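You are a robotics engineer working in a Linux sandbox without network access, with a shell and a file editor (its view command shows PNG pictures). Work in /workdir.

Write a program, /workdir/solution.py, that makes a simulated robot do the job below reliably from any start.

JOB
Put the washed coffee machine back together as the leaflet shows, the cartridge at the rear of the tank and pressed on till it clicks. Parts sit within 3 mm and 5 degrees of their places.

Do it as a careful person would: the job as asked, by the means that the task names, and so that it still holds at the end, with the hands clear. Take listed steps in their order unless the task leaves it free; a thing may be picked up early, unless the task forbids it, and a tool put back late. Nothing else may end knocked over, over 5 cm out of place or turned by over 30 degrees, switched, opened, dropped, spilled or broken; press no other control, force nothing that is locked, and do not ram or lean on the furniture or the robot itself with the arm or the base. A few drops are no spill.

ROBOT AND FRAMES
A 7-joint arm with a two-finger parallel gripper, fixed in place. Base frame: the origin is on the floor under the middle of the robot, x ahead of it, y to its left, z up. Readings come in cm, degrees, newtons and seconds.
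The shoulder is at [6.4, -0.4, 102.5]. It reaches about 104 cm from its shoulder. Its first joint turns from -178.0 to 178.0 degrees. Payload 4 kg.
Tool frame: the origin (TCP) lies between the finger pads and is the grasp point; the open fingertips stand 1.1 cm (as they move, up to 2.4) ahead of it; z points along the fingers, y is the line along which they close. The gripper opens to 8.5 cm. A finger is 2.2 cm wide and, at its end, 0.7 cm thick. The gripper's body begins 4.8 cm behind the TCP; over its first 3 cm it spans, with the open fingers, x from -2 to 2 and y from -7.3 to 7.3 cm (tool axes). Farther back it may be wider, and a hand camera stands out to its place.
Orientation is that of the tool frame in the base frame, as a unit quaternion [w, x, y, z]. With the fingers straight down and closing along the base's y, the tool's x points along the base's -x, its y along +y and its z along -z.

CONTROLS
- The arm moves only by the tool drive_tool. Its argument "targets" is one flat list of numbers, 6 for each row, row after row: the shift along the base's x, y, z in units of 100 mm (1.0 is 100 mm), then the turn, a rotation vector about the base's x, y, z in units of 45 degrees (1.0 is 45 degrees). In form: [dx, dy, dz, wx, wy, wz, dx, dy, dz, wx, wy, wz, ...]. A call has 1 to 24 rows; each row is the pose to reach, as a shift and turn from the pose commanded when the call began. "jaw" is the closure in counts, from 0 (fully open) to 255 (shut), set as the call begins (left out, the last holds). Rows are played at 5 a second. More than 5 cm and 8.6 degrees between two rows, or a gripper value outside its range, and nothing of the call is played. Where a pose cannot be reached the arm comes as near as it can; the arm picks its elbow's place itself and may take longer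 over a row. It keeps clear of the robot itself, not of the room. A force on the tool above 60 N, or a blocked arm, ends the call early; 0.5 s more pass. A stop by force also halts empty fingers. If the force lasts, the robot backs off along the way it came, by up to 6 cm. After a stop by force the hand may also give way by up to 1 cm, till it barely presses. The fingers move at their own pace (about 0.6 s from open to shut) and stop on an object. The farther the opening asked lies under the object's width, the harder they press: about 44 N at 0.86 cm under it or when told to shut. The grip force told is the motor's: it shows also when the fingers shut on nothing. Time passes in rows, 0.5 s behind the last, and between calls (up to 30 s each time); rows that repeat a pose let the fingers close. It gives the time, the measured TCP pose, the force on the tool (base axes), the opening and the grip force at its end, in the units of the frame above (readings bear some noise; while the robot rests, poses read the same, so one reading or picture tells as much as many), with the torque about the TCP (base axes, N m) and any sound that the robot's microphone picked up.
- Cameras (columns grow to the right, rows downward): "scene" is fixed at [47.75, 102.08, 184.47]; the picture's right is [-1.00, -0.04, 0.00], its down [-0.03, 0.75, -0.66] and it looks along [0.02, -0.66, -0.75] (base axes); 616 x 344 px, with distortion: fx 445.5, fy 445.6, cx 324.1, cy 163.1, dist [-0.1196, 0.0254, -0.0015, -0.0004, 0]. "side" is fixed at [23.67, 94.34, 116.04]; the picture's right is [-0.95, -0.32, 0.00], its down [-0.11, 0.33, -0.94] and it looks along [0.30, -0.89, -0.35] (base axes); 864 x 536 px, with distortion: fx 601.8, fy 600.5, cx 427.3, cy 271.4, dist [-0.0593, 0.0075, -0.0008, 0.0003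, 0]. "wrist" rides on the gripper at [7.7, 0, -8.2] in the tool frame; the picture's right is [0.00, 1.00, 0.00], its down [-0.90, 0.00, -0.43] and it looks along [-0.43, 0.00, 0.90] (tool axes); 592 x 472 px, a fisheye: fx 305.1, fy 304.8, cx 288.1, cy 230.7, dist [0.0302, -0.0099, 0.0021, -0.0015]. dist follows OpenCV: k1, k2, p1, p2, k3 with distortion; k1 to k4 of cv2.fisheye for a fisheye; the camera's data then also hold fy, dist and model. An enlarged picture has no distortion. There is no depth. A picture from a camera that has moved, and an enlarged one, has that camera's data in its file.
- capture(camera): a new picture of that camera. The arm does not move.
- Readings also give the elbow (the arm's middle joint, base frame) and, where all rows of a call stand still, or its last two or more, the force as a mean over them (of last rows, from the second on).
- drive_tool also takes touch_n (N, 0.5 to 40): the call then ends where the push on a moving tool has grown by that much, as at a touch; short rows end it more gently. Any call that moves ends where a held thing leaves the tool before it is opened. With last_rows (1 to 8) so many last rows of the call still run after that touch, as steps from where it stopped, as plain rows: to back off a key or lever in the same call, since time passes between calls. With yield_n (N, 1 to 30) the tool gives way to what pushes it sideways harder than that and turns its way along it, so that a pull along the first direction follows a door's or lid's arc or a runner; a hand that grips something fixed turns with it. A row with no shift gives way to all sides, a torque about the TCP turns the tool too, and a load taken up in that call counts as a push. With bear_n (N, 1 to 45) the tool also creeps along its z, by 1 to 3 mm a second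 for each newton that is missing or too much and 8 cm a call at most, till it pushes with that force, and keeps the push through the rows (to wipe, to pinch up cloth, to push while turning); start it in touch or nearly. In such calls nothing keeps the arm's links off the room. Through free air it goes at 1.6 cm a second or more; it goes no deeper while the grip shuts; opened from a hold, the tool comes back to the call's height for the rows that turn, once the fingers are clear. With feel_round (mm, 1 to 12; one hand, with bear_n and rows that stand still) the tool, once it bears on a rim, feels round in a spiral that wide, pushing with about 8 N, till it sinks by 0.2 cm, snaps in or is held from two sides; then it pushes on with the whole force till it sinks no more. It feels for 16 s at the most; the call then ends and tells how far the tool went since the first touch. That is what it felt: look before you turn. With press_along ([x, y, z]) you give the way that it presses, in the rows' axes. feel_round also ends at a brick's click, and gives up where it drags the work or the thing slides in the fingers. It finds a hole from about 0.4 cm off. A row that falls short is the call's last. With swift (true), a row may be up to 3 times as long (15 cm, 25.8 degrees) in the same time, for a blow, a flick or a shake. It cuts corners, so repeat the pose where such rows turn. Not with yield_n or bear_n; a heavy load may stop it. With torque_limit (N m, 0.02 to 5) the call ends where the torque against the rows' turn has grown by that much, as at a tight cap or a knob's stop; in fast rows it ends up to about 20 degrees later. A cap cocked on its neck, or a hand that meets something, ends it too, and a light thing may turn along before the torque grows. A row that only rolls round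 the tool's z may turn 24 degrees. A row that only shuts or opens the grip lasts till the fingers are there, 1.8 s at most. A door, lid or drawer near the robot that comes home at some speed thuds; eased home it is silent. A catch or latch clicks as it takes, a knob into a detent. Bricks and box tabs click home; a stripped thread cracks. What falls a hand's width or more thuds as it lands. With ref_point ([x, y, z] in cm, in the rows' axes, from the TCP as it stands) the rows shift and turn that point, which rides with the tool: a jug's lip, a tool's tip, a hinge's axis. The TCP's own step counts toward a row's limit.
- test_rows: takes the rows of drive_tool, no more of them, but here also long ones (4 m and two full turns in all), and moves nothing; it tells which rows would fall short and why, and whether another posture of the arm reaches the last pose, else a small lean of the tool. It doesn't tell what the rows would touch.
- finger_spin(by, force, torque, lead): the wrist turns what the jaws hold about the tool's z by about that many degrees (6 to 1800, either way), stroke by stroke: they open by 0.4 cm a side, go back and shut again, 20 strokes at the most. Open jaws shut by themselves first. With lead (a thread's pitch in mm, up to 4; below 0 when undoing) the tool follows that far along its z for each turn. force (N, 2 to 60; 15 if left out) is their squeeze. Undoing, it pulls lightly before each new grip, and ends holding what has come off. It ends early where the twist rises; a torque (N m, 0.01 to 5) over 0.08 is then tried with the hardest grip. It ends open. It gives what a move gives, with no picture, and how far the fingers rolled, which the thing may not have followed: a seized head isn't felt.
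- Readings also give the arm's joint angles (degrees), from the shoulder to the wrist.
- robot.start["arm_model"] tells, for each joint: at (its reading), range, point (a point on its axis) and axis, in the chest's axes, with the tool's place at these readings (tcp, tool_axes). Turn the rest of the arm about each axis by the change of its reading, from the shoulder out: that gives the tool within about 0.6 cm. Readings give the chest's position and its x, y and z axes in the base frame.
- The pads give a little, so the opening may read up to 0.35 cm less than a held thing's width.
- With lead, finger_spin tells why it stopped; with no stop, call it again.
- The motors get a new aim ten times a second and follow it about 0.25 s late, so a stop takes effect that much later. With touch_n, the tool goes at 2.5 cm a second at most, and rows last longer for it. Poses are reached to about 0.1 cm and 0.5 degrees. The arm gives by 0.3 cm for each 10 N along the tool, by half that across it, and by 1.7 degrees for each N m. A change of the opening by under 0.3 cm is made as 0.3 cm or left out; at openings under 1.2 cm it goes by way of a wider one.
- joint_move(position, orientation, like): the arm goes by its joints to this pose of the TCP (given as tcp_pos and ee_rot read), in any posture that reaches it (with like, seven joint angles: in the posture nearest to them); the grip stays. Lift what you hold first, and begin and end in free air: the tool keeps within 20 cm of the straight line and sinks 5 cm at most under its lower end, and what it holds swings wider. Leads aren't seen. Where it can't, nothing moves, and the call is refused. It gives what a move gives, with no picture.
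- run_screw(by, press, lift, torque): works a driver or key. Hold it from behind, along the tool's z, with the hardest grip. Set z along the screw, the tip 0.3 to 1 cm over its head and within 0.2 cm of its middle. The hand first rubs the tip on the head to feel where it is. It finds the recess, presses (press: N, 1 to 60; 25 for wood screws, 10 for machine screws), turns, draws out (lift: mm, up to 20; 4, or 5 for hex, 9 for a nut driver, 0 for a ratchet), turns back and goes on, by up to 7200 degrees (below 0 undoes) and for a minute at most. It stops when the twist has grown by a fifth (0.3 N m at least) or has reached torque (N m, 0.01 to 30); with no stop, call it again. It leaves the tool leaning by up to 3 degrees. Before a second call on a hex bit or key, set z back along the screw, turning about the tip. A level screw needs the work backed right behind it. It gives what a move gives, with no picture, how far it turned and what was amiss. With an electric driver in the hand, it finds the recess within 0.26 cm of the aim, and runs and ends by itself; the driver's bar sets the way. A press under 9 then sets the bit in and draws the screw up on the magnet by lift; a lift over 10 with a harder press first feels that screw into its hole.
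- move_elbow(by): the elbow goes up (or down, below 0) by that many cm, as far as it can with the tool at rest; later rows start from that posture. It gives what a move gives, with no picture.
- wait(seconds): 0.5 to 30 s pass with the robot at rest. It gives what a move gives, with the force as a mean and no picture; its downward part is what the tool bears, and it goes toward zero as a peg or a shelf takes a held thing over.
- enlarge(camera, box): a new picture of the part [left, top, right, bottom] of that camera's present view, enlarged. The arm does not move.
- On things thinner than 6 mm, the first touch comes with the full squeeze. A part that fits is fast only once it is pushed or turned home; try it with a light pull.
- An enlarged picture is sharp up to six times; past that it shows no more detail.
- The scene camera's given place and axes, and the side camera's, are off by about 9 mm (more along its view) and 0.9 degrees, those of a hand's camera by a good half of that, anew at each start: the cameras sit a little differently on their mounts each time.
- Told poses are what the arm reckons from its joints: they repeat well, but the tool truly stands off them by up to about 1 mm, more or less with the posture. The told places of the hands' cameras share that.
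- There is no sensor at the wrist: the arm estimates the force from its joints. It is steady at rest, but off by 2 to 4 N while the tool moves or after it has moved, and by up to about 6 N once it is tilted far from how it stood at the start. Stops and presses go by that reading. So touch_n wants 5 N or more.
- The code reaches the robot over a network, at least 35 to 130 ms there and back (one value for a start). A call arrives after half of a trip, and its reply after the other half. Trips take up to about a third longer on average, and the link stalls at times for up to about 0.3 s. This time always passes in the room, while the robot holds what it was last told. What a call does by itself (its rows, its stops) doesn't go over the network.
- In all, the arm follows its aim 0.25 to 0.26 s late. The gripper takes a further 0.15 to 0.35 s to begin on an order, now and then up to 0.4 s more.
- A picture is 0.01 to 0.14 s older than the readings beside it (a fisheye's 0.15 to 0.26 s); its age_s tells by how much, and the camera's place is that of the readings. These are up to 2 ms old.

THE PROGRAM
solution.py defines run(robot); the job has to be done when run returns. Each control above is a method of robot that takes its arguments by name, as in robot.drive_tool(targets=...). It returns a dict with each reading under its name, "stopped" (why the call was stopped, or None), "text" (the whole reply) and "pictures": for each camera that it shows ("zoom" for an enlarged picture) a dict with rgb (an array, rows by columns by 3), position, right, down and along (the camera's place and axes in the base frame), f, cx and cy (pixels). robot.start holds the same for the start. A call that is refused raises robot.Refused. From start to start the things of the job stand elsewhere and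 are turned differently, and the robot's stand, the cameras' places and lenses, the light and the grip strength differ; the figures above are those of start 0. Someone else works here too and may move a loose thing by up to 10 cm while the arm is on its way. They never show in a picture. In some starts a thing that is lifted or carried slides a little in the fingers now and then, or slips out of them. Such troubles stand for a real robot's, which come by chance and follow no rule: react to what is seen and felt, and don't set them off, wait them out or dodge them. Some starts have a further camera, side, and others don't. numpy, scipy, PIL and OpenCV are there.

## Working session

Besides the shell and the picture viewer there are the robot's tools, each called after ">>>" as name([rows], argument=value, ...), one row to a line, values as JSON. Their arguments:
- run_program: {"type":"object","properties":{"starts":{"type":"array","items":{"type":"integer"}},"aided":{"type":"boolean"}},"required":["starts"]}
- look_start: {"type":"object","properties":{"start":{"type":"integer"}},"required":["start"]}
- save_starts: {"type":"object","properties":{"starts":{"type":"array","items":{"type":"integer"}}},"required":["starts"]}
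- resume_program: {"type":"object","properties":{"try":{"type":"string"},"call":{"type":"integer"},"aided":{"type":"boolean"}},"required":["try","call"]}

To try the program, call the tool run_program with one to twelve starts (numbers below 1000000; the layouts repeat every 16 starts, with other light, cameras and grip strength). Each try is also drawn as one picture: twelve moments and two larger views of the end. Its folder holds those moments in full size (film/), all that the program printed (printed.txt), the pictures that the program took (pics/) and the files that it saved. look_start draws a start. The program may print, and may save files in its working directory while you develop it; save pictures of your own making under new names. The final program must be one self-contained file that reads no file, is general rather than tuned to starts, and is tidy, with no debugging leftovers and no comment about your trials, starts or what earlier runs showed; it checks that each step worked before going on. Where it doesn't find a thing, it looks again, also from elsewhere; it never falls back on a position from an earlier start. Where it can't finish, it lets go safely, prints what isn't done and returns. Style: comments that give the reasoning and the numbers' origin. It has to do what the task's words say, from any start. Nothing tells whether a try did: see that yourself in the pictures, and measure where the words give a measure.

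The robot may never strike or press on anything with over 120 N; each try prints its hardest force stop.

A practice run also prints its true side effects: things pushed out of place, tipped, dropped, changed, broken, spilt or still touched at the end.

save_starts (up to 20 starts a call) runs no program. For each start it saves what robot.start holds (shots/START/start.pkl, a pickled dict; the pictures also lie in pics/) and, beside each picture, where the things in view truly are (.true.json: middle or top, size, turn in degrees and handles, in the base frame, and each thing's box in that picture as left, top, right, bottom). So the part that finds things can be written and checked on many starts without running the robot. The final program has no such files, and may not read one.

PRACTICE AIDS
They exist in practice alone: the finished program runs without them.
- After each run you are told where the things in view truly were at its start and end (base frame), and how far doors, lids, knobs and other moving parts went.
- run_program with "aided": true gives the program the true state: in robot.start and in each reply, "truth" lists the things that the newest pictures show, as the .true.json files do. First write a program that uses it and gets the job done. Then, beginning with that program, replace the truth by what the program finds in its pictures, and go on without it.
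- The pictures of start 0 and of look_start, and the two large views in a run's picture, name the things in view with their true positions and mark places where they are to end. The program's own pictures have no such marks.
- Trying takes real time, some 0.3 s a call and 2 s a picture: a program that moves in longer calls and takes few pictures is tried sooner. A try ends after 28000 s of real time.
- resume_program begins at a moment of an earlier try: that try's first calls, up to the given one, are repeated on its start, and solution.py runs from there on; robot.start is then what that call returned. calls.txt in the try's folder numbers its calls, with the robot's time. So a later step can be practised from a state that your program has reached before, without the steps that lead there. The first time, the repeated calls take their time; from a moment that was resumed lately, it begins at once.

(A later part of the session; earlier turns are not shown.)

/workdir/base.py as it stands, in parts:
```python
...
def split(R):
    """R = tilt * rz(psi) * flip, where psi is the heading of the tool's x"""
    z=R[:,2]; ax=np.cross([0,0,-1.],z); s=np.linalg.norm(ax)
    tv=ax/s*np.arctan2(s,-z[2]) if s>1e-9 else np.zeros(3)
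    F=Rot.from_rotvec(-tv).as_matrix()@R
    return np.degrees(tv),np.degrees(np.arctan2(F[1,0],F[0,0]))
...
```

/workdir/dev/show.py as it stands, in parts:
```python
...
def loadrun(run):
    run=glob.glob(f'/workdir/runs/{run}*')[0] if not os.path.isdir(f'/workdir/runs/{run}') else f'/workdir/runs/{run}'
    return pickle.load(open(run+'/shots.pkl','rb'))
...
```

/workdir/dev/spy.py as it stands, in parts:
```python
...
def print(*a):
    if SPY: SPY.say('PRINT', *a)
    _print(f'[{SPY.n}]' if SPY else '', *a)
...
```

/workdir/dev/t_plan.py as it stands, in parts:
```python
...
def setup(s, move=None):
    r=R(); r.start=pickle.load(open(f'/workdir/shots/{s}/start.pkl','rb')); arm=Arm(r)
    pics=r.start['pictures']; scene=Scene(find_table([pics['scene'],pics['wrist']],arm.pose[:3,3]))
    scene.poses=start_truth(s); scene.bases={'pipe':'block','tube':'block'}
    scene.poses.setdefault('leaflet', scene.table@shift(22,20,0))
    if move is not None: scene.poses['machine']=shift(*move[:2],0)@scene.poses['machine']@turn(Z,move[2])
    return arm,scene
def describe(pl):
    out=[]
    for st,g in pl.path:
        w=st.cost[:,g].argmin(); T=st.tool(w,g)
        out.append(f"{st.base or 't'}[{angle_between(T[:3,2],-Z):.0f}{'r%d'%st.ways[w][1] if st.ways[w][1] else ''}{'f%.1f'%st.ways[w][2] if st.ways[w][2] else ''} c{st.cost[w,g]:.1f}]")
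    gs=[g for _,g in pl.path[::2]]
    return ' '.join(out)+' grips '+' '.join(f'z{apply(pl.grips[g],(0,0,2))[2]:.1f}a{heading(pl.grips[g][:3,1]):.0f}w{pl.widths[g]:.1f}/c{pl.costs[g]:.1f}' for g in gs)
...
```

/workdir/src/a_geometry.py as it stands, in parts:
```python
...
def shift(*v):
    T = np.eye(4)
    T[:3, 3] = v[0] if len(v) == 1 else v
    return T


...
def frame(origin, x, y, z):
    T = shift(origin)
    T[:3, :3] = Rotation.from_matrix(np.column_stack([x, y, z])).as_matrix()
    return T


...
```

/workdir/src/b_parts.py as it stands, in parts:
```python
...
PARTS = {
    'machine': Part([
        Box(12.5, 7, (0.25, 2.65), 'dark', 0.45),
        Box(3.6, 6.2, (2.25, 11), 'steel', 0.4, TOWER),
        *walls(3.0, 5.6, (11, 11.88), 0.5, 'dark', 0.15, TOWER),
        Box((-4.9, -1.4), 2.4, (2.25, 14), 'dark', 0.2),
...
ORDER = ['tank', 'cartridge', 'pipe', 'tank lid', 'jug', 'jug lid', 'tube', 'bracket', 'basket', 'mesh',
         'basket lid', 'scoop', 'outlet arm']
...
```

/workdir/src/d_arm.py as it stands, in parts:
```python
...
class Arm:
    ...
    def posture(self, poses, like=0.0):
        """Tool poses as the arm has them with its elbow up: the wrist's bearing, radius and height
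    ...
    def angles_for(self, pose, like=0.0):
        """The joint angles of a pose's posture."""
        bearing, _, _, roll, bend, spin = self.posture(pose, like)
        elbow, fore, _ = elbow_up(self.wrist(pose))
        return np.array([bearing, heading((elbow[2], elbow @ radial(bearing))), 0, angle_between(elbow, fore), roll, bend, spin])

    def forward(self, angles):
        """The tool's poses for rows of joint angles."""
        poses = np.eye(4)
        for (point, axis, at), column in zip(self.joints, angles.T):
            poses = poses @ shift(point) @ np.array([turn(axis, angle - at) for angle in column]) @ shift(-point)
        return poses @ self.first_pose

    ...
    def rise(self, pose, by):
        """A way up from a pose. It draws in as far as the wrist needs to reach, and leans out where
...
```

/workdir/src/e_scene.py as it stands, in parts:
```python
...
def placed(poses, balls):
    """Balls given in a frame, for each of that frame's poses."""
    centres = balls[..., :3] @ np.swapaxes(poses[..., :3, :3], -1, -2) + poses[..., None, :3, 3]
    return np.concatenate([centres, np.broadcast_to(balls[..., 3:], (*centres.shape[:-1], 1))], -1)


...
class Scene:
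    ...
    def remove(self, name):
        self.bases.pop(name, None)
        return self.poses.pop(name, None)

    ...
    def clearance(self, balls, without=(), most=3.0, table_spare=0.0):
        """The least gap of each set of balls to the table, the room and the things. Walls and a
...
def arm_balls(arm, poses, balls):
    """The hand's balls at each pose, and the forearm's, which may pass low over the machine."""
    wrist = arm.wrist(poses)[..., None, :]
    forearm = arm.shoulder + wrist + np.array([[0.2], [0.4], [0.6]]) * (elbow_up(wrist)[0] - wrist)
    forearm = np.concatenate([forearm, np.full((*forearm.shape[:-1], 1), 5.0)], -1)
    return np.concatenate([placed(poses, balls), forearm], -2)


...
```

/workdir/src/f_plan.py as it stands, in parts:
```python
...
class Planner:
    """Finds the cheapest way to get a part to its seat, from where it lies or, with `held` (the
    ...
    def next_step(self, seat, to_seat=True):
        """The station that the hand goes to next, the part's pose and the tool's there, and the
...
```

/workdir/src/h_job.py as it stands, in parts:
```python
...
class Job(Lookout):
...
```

View /workdir/tmp/a.png

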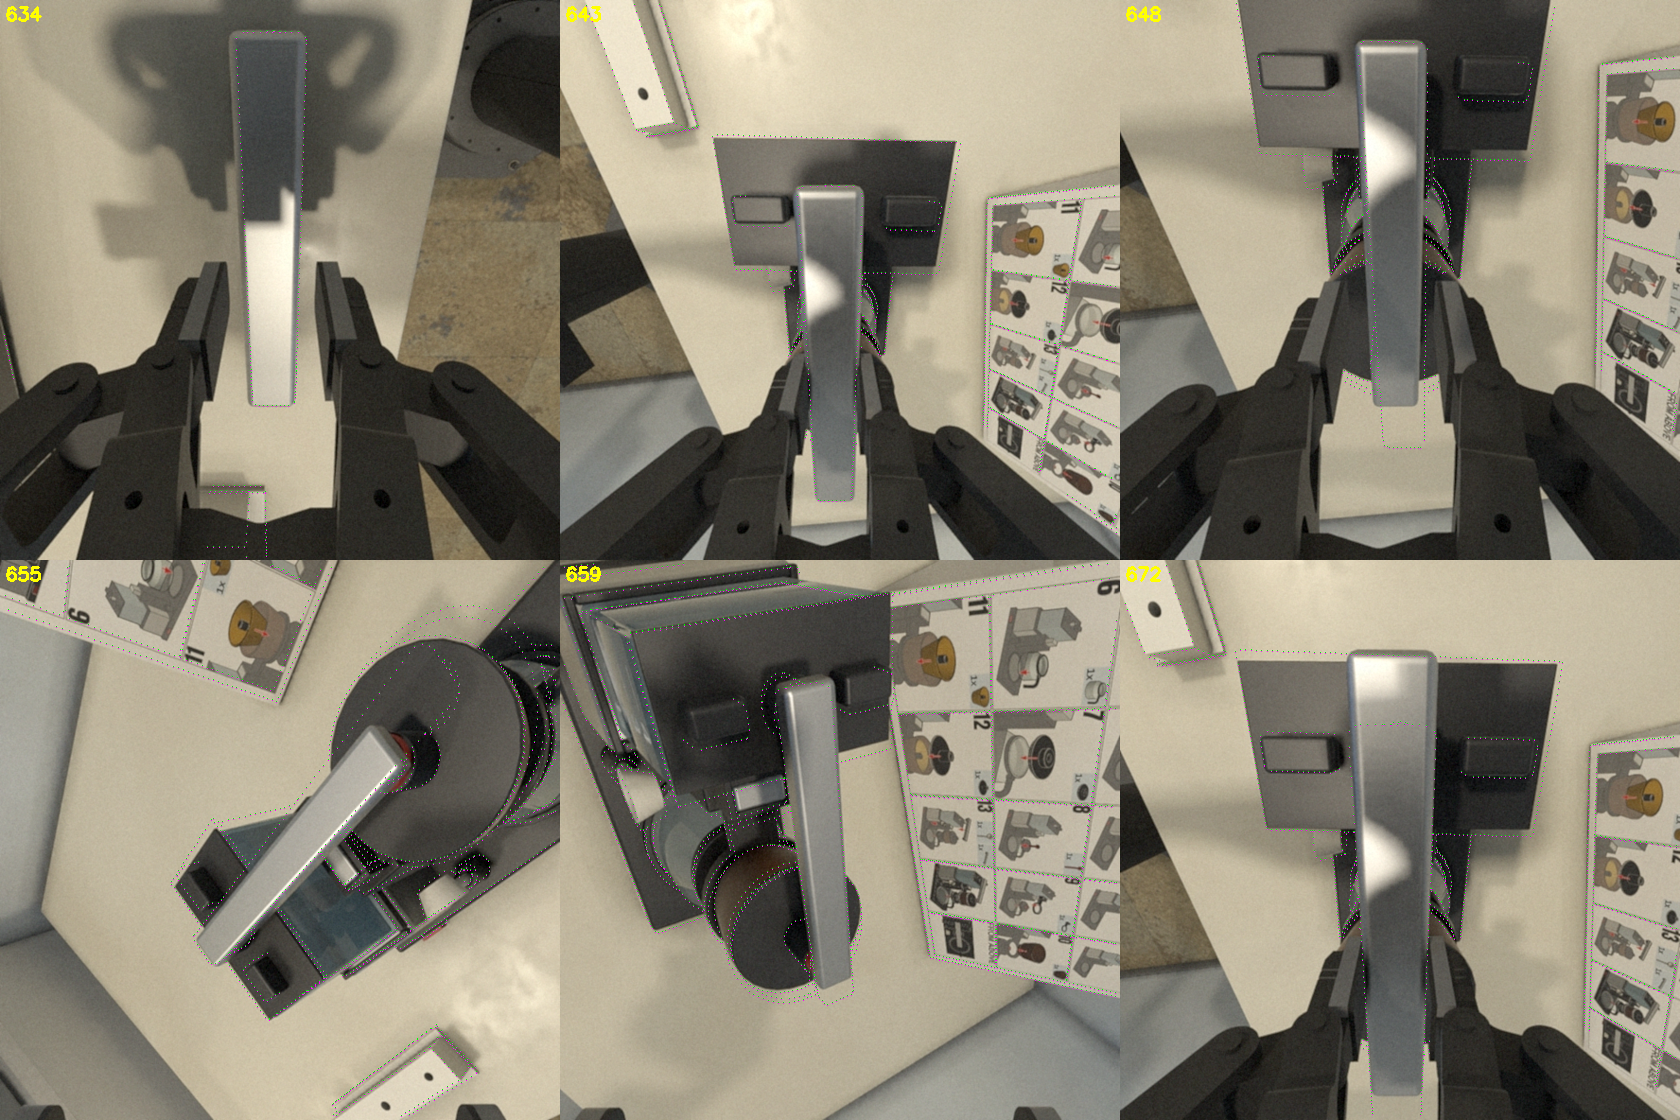

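```bash
cd /workdir && W=200 ./lg 015_start1 100 122 'fit |view|> (refit|settle)'; cat dev/t_plan.py; W=200 ./lg 015_start6 476 480 'fit |view' | head
```

```text
[ 100 167.1] > measure tank
[ 100 167.1] < settle 0 tank: d[-0.08 0.05 0.09] yaw -0.2 tilt 0.0/0 (0.1s)
[ 100 167.1] < measure (np.float64(0.8360637396589558), np.True_) tank: d[-0.03 0.04 0.08] yaw -0.1 tilt 0.5/0 (0.2s)
[ 100 167.1] < sits True tank: d[-0.03 0.04 0.08] yaw -0.1 tilt 0.5/0 (0.2s)
[ 100 167.1] > take cartridge
[ 100 167.1] > next_step
[ 100 167.1] < next_step t[6 c0.8] t[90 c4.1] t[20 c0.1] machine[20 c1.2] grips [-0.5 0. 8.1]a90w1.3/c0.7 [-0.44 0. 6.88]a90w1.3/c0.1 (6.1s)
[ 100 167.1] > travel
[ 101 174.9] . drive 2 [69. 10.94 99.55] F [ 0.5 0.2 -1.6] w 6.52 q [ 12 41 0 56 3 73 -18] 
[ 102 179.3] . joint 0 [60.36 44.36 97.15] F [ 0.7 -0.6 -1.1] w 6.52 q [40 61 -3 20 6 95 53] 
[ 103 181.3] . drive 5 {'jaw': 186} [60.4 44.34 97.17] F [ 0.77 -0.88 -0.2 ] w 2.28 q [40 61 -3 20 6 95 53] 
[ 106 188.2] . drive 6 {'touch_n': 12.0} [61.78 45.52 83.3 ] F [ 1. 0.1 -0.3] w 2.28 q [40 66 -3 33 6 76 51] 
[ 108 191.3] . drive 12 {'touch_n': 7.0} [62.1 45.65 79.81] F [-0.3 0.4 0. ] w 2.28 q [40 69 -1 34 4 73 52] 
[ 110 194.0] . drive 10 {'touch_n': 7.0} [62.32 45.55 77.37] F [-0.1 -0.8 -1. ] w 2.28 q [40 70 -1 35 4 70 52] 
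[ 111 196.0] . drive 5 {'jaw': 252} [62.32 45.56 77.39] F [-0.11 -0.62 -0.53] w 1.28 q [40 70 -1 35 4 70 52] 
[ 112 197.4] . drive 4 [62.35 45.59 78.56] F [-0.1 -0.8 -1.8] w 1.28 q [40 70 -1 34 4 71 52] 
[ 113 197.4] < refit_held 0.6995674725913105 cartridge: d[-0.04 0.04 0.09] yaw 0.0 tilt 90.5/90 (0.0s)
[ 113 197.4] < take cartridge: d[-0.04 0.04 0.09] yaw 0.0 tilt 90.5/90; machine: d[-0. 0.04 0.09] yaw -0.2 tilt 0.0/0 (7.1s)
[ 113 197.4] > put cartridge
[ 113 197.4] > next_step
[ 113 197.4] < next_step t[91 c4.2] t[20 c0.1] machine[20 c1.2] grips [-0.44 -0.01 8.04]a90w1.3/c0.0 [-0.44 0. 6.88]a90w1.3/c0.1 (5.8s)
[ 113 197.4] > travel
[ 114 205.2] . drive 4 {'touch_n': 12.0} [62.33 45.59 80.58] F [ 0.5 -0.1 -1.6] w 1.28 q [40 69 -1 33 4 74 52] 
[ 114 205.2] <! travel Trouble('there is no free way for the arm')
[ 114 205.2] <! put Trouble('there is no free way for the arm')
[ 114 205.2] PRINT Trying again: there is no free way for the arm.
[ 114 205.2] > put cartridge
[ 114 205.2] > next_step
[ 114 205.2] < next_step t[91 c3.5] t[20 c0.2] machine[20 c1.2] grips [-0.44 -0.01 8.04]a90w1.3/c0.0 [-0.44 0. 6.88]a90w1.3/c0.1 (6.3s)
[ 114 205.2] > travel
[ 115 213.3] . drive 4 {'touch_n': 12.0} [62.32 45.58 82.58] F [ 0.7 -0.8 -1.9] w 1.28 q [40 68 -1 32 4 76 52] 
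[ 115 213.3] <! travel Trouble('there is no free way for the arm')
[ 115 213.3] <! put Trouble('there is no free way for the arm')
[ 115 213.3] PRINT Trying again: there is no free way for the arm.
[ 115 213.3] > put cartridge
[ 115 213.3] > next_step
[ 115 213.3] < next_step t[91 c3.6] t[20 c0.2] machine[20 c1.2] grips [-0.44 -0.01 8.04]a90w1.3/c0.0 [-0.44 0. 6.88]a90w1.3/c0.1 (6.4s)
[ 115 213.3] > travel
[ 116 221.6] . drive 4 {'touch_n': 12.0} [62.33 45.57 84.56] F [ 0.4 -0.9 -1.6] w 1.28 q [40 67 -1 30 4 79 52] 
[ 116 221.6] <! travel Trouble('there is no free way for the arm')
[ 116 221.6] <! put Trouble('there is no free way for the arm')
[ 116 221.6] PRINT Trying again: there is no free way for the arm.
[ 116 221.6] > put cartridge
[ 116 221.6] > next_step
[ 116 221.6] < next_step t[9 c0.9] t[51 c1.9] machine[40 c2.5] grips [-0.44 -0.01 8.04]a90w1.3/c0.0 [0.17 0. 7.37]a90w1.3/c1.3 (6.5s)
[ 116 221.6] > travel
[ 117 229.4] . drive 3 [61.92 45.31 91.94] F [-0.1 -0.2 -1.4] w 1.28 q [40 65 -1 20 4 90 53] 
[ 118 234.2] . joint 0 [46.84 47.42 91.92] F [ 1.3 0.8 -0.3] w 1.28 q [ 52 57 -2 38 8 92 133] 
[ 119 240.3] . drive 6 {'touch_n': 12.0} [46.76 47.39 78.56] F [-0.2 -0.2 -1.1] w 1.28 q [ 52 63 -1 51 7 73 131] 
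[ 119 240.3] > line_up cartridge
[ 120 240.3] < refit_held 0.6827667785004313 cartridge: d[-0.06 0.06 0.09] yaw 0.0 tilt 90.3/90 (0.0s)
[ 120 240.3] < line_up None cartridge: d[-0.06 0.06 0.09] yaw 0.0 tilt 90.3/90; tank: d[ 0.06 -0.01 0.08] yaw -0.1 tilt 0.5/0 (0.1s)
[ 121 241.6] . drive 3 [46.78 47.4 78.67] F [ 0.5 -0.1 -1. ] w 1.28 q [ 52 63 -1 50 7 75 131] 
[ 121 241.6] > lower cartridge
[ 122 244.2] . drive 10 {'touch_n': 7.0} [46.92 47.5 77.37] F [ 0.7 0.4 -1.8] w 1.28 q [ 51 64 -2 51 8 72 131] TOUCH@10
[ 122 244.2] < lower 0 (0.0s)
[ 122 244.2] > let_go
[ 100 215.9] . drive 10 {'touch_n': 7.0} [ 50.64 -38.57 82.45] F [-0.2 3.3 -2.3] w 2.45 q [-35 49 1 74 11 57 -90] 
[ 101 217.8] . drive 5 {'jaw': 252} [ 50.63 -38.57 82.45] F [-0.25 3.21 -2.34] w 1.28 q [-35 49 1 74 11 57 -90] 
[ 102 219.2] . drive 4 [ 50.6 -38.58 83.69] F [-0.4 2. -0.8] w 1.28 q [-35 48 1 73 10 58 -90] 
[ 103 219.2] < refit_held 0.6478176607217496 cartridge: d[-0.05 -0.16 -0.04] yaw 0.0 tilt 0.3/1 (0.2s)
[ 103 219.2] < take cartridge: d[-0.05 -0.16 -0.04] yaw 0.0 tilt 0.3/1; machine: d[ 0.14 -0.07 -0.04] yaw 0.3 tilt 0.0/0 (1.2s)
[ 103 219.2] > put cartridge
[ 103 219.2] > next_step
[ 103 219.2] < next_step machine[10 c1.3] grips [-0.33 0.01 6.07]a90w1.3/c0.0 (0.1s)
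[ 103 219.2] > travel
[ 104 221.6] . drive 7 [ 50.64 -38.55 106.05] F [ 0.2 1.9 -0.6] w 1.28 q [-35 40 1 47 9 93 -84] 
[ 105 226.2] . joint 0 [ 70.38 8.94 106.07] F [-0.1 2. -1.5] w 1.28 q [ 8 43 -2 42 3 86 -9] 
[ 107 227.7] . drive 3 {'touch_n': 12.0} [ 70.27 8.87 104.69] F [ 0.8 -1.7 0. ] w 1.28 q [ 8 42 -2 46 3 83 -10] 
[ 107 227.7] > line_up cartridge
[ 108 227.7] < refit_held 0.7136419360657261 cartridge: d[ 0.22 -0.05 0.17] yaw 0.0 tilt 0.4/0 (0.0s)
[ 108 227.7] < settle 0 tank: d[ 0.05 0.05 -0.04] yaw 0.0 tilt 0.0/0 (0.1s)
[ 108 227.7] < line_up None cartridge: d[ 0.22 -0.05 0.17] yaw 0.0 tilt 0.4/0; tank: d[ 0.05 0.05 -0.04] yaw 0.0 tilt 0.0/0 (0.3s)
[ 109 229.3] . drive 3 [ 70.23 8.93 104.49] F [-1.7 0.7 0.3] w 1.28 q [ 8 42 -2 46 3 82 -9] 
[ 109 229.3] > lower cartridge
[ 110 234.6] . drive 24 {'touch_n': 7.0} [70.13 8.98 98.75] F [-0.6 1.2 -0.5] w 1.28 q [ 8 42 0 56 1 72 -9] 
[ 111 239.1] . drive 24 {'touch_n': 7.0} [70.23 8.92 94.74] F [-2.8 1.7 0.6] w 1.28 q [ 8 44 0 60 1 66 -9] TOUCH@19
[ 111 239.1] < lower 0 (0.0s)
[ 111 239.1] > press
[ 112 241.2] . drive 8 {'bear_n': 12, 'press_along': [0, 0, -1]} [70.22 8.93 94.74] F [-5.24 1.5 9.84] w 1.28 q [ 8 44 0 61 2 66 -9] 
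[ 113 243.4] . drive 8 {'bear_n': 17, 'press_along': [0, 0, -1]} [70.23 8.95 94.73] F [-6.87 1.24 15.9 ] w 1.28 q [ 8 44 0 61 2 65 -9] 
[ 114 245.6] . drive 8 {'bear_n': 22, 'press_along': [0, 0, -1]} [70.24 8.94 94.73] F [-8.55 0.95 20.95] w 1.28 q [ 8 43 0 61 2 65 -9] 
[ 115 247.7] . drive 8 {'bear_n': 27, 'press_along': [0, 0, -1]} [70.32 8.92 94.73] F [-9.23 0.11 25.64] w 1.28 q [ 8 43 0 62 2 64 -9] 
[ 116 254.6] . drive 8 {'bear_n': 33, 'press_along': [0, 0, -1], 'feel_round': 4} [70.63 8.72 94.3 ] F [-2.12 1.36 10.51] w 1.28 q [ 8 42 0 65 1 59 -8] stopped in row 8: it sank and bears again, or is
[ 117 256.8] . drive 8 {'bear_n': 39, 'press_along': [0, 0, -1]} [71. 8.73 93.78] F [-6.02 0.66 24.61] w 1.28 q [ 8 42 0 67 1 56 -9] [('heard', 'snap')]
[ 118 258.9] . drive 8 {'bear_n': 5, 'press_along': [0, 0, -1]} [70.95 8.74 93.8 ] F [-0.59 1.96 10.68] w 1.28 q [ 8 42 0 67 1 57 -9] 
[ 118 258.9] < press True (0.0s)
[ 118 258.9] > straighten
[ 119 258.9] < settle 0.6064682440713429 cartridge: d[-0.17 0.05 -0.16] yaw 0.0 tilt 5.3/5 (0.2s)
[ 120 260.8] . drive 5 {'touch_n': 12.0} [70.32 8.75 93.78] F [ 4. -0.3 3.2] w 1.28 q [ 8 41 0 69 1 56 -9] 
[ 121 260.8] < settle 0.5935073114647306 cartridge: d[-0.05 0.07 -0.14] yaw 0.0 tilt 1.1/1 (0.2s)
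[ 122 262.2] . drive 3 {'touch_n': 12.0} [70.3 8.79 93.78] F [ 3.5 -1.3 3.7] w 1.28 q [ 8 41 0 69 1 56 -9] 
from data import *
from f_plan import *
class R: pass
def setup(s, move=None):
    r=R(); r.start=pickle.load(open(f'/workdir/shots/{s}/start.pkl','rb')); arm=Arm(r)
    pics=r.start['pictures']; scene=Scene(find_table([pics['scene'],pics['wrist']],arm.pose[:3,3]))
    scene.poses=start_truth(s); scene.bases={'pipe':'block','tube':'block'}
    scene.poses.setdefault('leaflet', scene.table@shift(22,20,0))
    if move is not None: scene.poses['machine']=shift(*move[:2],0)@scene.poses['machine']@turn(Z,move[2])
    return arm,scene
def describe(pl):
    out=[]
    for st,g in pl.path:
        w=st.cost[:,g].argmin(); T=st.tool(w,g)
        out.append(f"{st.base or 't'}[{angle_between(T[:3,2],-Z):.0f}{'r%d'%st.ways[w][1] if st.ways[w][1] else ''}{'f%.1f'%st.ways[w][2] if st.ways[w][2] else ''} c{st.cost[w,g]:.1f}]")
    gs=[g for _,g in pl.path[::2]]
    return ' '.join(out)+' grips '+' '.join(f'z{apply(pl.grips[g],(0,0,2))[2]:.1f}a{heading(pl.grips[g][:3,1]):.0f}w{pl.widths[g]:.1f}/c{pl.costs[g]:.1f}' for g in gs)
if __name__=='__main__':
    t=time.time(); print({n:len(grips(n)[0]) for n in ORDER}, time.time()-t)
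    for s in map(int,sys.argv[1:]):
        arm,scene=setup(s); print('=====',s,[n for n in PARTS if n not in scene.poses])
        for n in ORDER:
            if n not in scene.poses: continue
            t=time.time(); seat=scene.poses['machine']@PARTS[n].seat
            pl=Planner(arm,scene,n)
            try: pl.next_step(seat); print(f'  {n:11s} {pl.total:5.1f} {time.time()-t:4.1f}s',describe(pl))
            except Trouble as e: print('  FAIL',e,round(time.time()-t,1))
            scene.remove(n); scene.poses[n]=seat; scene.bases[n]='machine'
[ 476 961.6] . drive 6 [70.37 19.15 99.75] F [ 0.1 -0.2 -1.1] w 3.12 q [16 46 0 48 0 76 0] 
[ 476 961.6] < put basket lid: d[ 0. -0.06 -1.97] yaw 0.0 tilt 0.0/1; machine: d[-0.02 -0.16 -0.3 ] yaw -0.0 tilt 0.0/0 (1.2s)
[ 476 961.6] > sits basket lid
[ 477 961.6] > measure basket lid
[ 477 961.6] > settle basket lid
[ 477 961.6] < settle 0.8111513540773391 basket lid: d[-0.1 -0.03 -0.27] yaw 0.0 tilt 1.6/1 (0.1s)
[ 477 961.6] < measure (np.float64(0.8111513540773391), np.True_) basket lid: d[-0.1 -0.03 -0.27] yaw 0.0 tilt 1.6/1 (0.1s)
[ 477 961.6] < sits True basket lid: d[-0.1 -0.03 -0.27] yaw 0.0 tilt 1.6/1 (0.1s)
[ 477 961.6] > take scoop
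[ 477 961.6] > next_step
```

View /workdir/runs/015_start6/film.png

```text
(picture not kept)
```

```bash
cd /workdir/dev && cat > t_far.py <<'E'
from t_plan import *
s=int(sys.argv[1]); names=sys.argv[2].split(',')
for mv in [(4,4,0),(6,0,0),(8,2,0),(10,0,0),(7,7,8),(7,-7,-8)]:
    arm,scene=setup(s,mv); print('==',mv)
    for n in ORDER:
        seat=scene.poses['machine']@PARTS[n].seat
        if n in names or names==['all']:
            t=time.time(); pl=Planner(arm,scene,n)
            try: pl.next_step(seat); print(f'  {n:11s} {pl.total:5.1f} {time.time()-t:4.1f}s',describe(pl))
            except Trouble as e: print('  FAIL',e,round(time.time()-t,1))
        scene.remove(n); scene.poses[n]=seat; scene.bases[n]='machine'
E
python3 t_far.py 6 scoop,cartridge,pipe,'outlet arm'
```

```text
== (4, 4, 0)
  cartridge     9.5  7.7s t[15 c0.8] t[90 c3.4] t[20 c0.2] machine[20 c1.3] grips z8.1a90w1.3/c0.7 z7.3a90w1.3/c0.1
  pipe          0.6  0.5s block[20 c0.1] machine[20 c0.4] grips z10.2a90w1.2/c0.1
  FAIL no grip gets the scoop to its place 15.3
  outlet arm    1.5  0.4s t[20 c0.1] machine[20 c1.1] grips z1.7a90w2.0/c0.3
== (6, 0, 0)
  cartridge     9.5  7.2s t[15 c0.8] t[90 c3.8] t[10 c0.0] machine[10 c1.1] grips z8.1a90w1.3/c0.7 z7.3a90w1.3/c0.1
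  pipe          0.6  0.2s block[20 c0.1] machine[20 c0.4] grips z10.2a90w1.2/c0.1
  FAIL no grip gets the scoop to its place 13.0
  outlet arm    3.3  0.1s t[40 c0.6] machine[40 c1.7] grips z1.7a90w2.0/c1.0
== (8, 2, 0)
  cartridge     9.5  6.5s t[15 c0.8] t[90 c3.4] t[20 c0.2] machine[20 c1.3] grips z8.1a90w1.3/c0.7 z7.3a90w1.3/c0.1
  pipe          0.7  0.2s block[20 c0.1] machine[20 c0.5] grips z10.2a90w1.2/c0.1
  FAIL no grip gets the scoop to its place 12.1
  outlet arm    2.8  1.7s t[20 c0.1] machine[21r7 c2.4] grips z1.7a90w2.0/c0.3
== (10, 0, 0)
  cartridge     9.8  6.4s t[15 c0.8] t[90 c3.7] t[20 c0.1] machine[20 c1.3] grips z8.1a90w1.3/c0.7 z7.3a90w1.3/c0.1
  pipe          1.0  0.2s block[30 c0.2] machine[30 c0.4] grips z10.7a90w1.2/c0.3
  FAIL no grip gets the scoop to its place 12.4
  outlet arm    4.4  1.6s t[30 c0.3] machine[31r7 c3.1] grips z1.7a90w2.0/c1.0
== (7, 7, 8)
  cartridge     9.7  7.1s t[15 c0.8] t[90 c3.7] t[20 c0.1] machine[20 c1.3] grips z8.1a90w1.3/c0.7 z7.3a90w1.3/c0.1
  pipe          0.8  0.3s block[20 c0.1] machine[20 c0.6] grips z10.2a90w1.2/c0.1
  FAIL no grip gets the scoop to its place 12.1
  outlet arm    3.1  1.5s t[0 c0.1] machine[7r7 c2.8] grips z1.1a90w2.0/c0.1
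== (7, -7, -8)
  cartridge     9.8  6.9s t[15 c0.8] t[90 c4.1] t[10 c0.0] machine[10 c1.1] grips z8.1a90w1.3/c0.7 z7.3a90w1.3/c0.1
  pipe          0.6  0.2s block[20 c0.1] machine[20 c0.4] grips z10.2a90w1.2/c0.1
  FAIL no grip gets the scoop to its place 13.0
  outlet arm    3.0  0.0s t[30 c0.3] machine[30 c1.7] grips z1.7a90w2.0/c1.0
```

```bash
cd /workdir/dev && cat > t_route.py <<'E'
from show import *
from h_job import *
class R: pass
def job_at(run,n,what=None):
    d=loadrun(run); st=[s for s in d['shots'] if s['kind']=='state' and s['n']==n and (what is None or s['what']==what)][0]
    r=R(); r.start=d['start']; job=Job(r); job.scene.poses={k:frame(p[:3,3],*p[:3,:3].T) for k,p in st['poses'].items()}; job.scene.bases=st['bases']; job.scene.table[:]=st['table']; job.camera.mount=st['mount']
    job.held,job.grip,job.width,job.lost=st['held'],st['grip'],st['width'],st['lost']; vars(job).update(st['extra'])
    job.arm.pose,job.arm.angles,job.arm.opening=st['tool'],st['angles'],st['opening']
    return job
if __name__=='__main__':
    job=job_at('015_start1',113); arm,scene=job.arm,job.scene
    pl=Planner(arm,scene,'cartridge',(job.grip,job.width)); station,pose,tool,_,_=pl.next_step(job.seat('cartridge'))
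    goal=shift(0,0,1.2)@tool; print(goal, arm.posture(goal), arm.posture(arm.pose))
    balls=job.balls()
    lowest=[np.min(placed(p,balls)@[0,0,1,-1]) for p in (arm.pose,goal)]
    for height in scene.height+np.arange(14.5,52,6):
        up,down=(arm.rise(p,height-low) for p,low in zip((arm.pose,goal),lowest))
        angles=np.linspace(arm.angles_for(up[-1],arm.angles[4]),arm.angles_for(down[-1],arm.posture(goal)[3]),41); over=arm.forward(angles)
        print(height,[scene.clearance(arm_balls(arm,l,balls)).min().round(2) for l in (up,over,down)], down[-1][:3,3], over[:,2,3].min())
        if height<90: print(scene.clearance(arm_balls(arm,down,balls)), down[:,:3,3])
E
python3 t_route.py
```

```text
[[-0.01  0.    1.   48.5 ]
 [-0.   -1.    0.   47.64]
 [ 1.   -0.    0.01 83.3 ]
 [ 0.    0.    0.    1.  ]] [ 76.34  49.02 -19.61 -76.6  -87.18  14.91] [40.27 69.99  6.89  3.23 71.39 52.07]
88.59429901450885 [np.float64(1.13), np.float64(-18.8), np.float64(1.1)] [48.5  47.64 96.7 ] 88.8149308108413
[1.1 3.  3.  3.  3.  3.  3.  3. ] [[48.5  47.64 83.3 ]
 [48.5  47.64 85.21]
 [48.5  47.64 87.13]
 [48.5  47.64 89.04]
 [48.5  47.64 90.96]
 [48.5  47.64 92.87]
 [48.5  47.64 94.79]
 [48.5  47.64 96.7 ]]
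94.59429901450885 [np.float64(1.13), np.float64(-19.29), np.float64(1.1)] [ 48.5   47.64 102.7 ] 95.49243812653067
100.59429901450885 [np.float64(1.13), np.float64(-19.47), np.float64(1.1)] [ 48.5   47.64 108.7 ] 102.08110321323637
106.59429901450885 [np.float64(1.13), np.float64(-19.15), np.float64(1.1)] [ 48.5   47.64 114.7 ] 108.55187984485757
112.59429901450885 [np.float64(1.13), np.float64(-18.27), np.float64(1.1)] [ 48.5   47.64 120.7 ] 114.9001923926261
118.59429901450885 [np.float64(1.13), np.float64(-16.57), np.float64(1.1)] [ 48.5   47.64 126.7 ] 121.70307563783885
124.59429901450885 [np.float64(1.13), np.float64(-13.73), np.float64(1.1)] [ 48.5   47.64 132.7 ] 128.92604826316966
```

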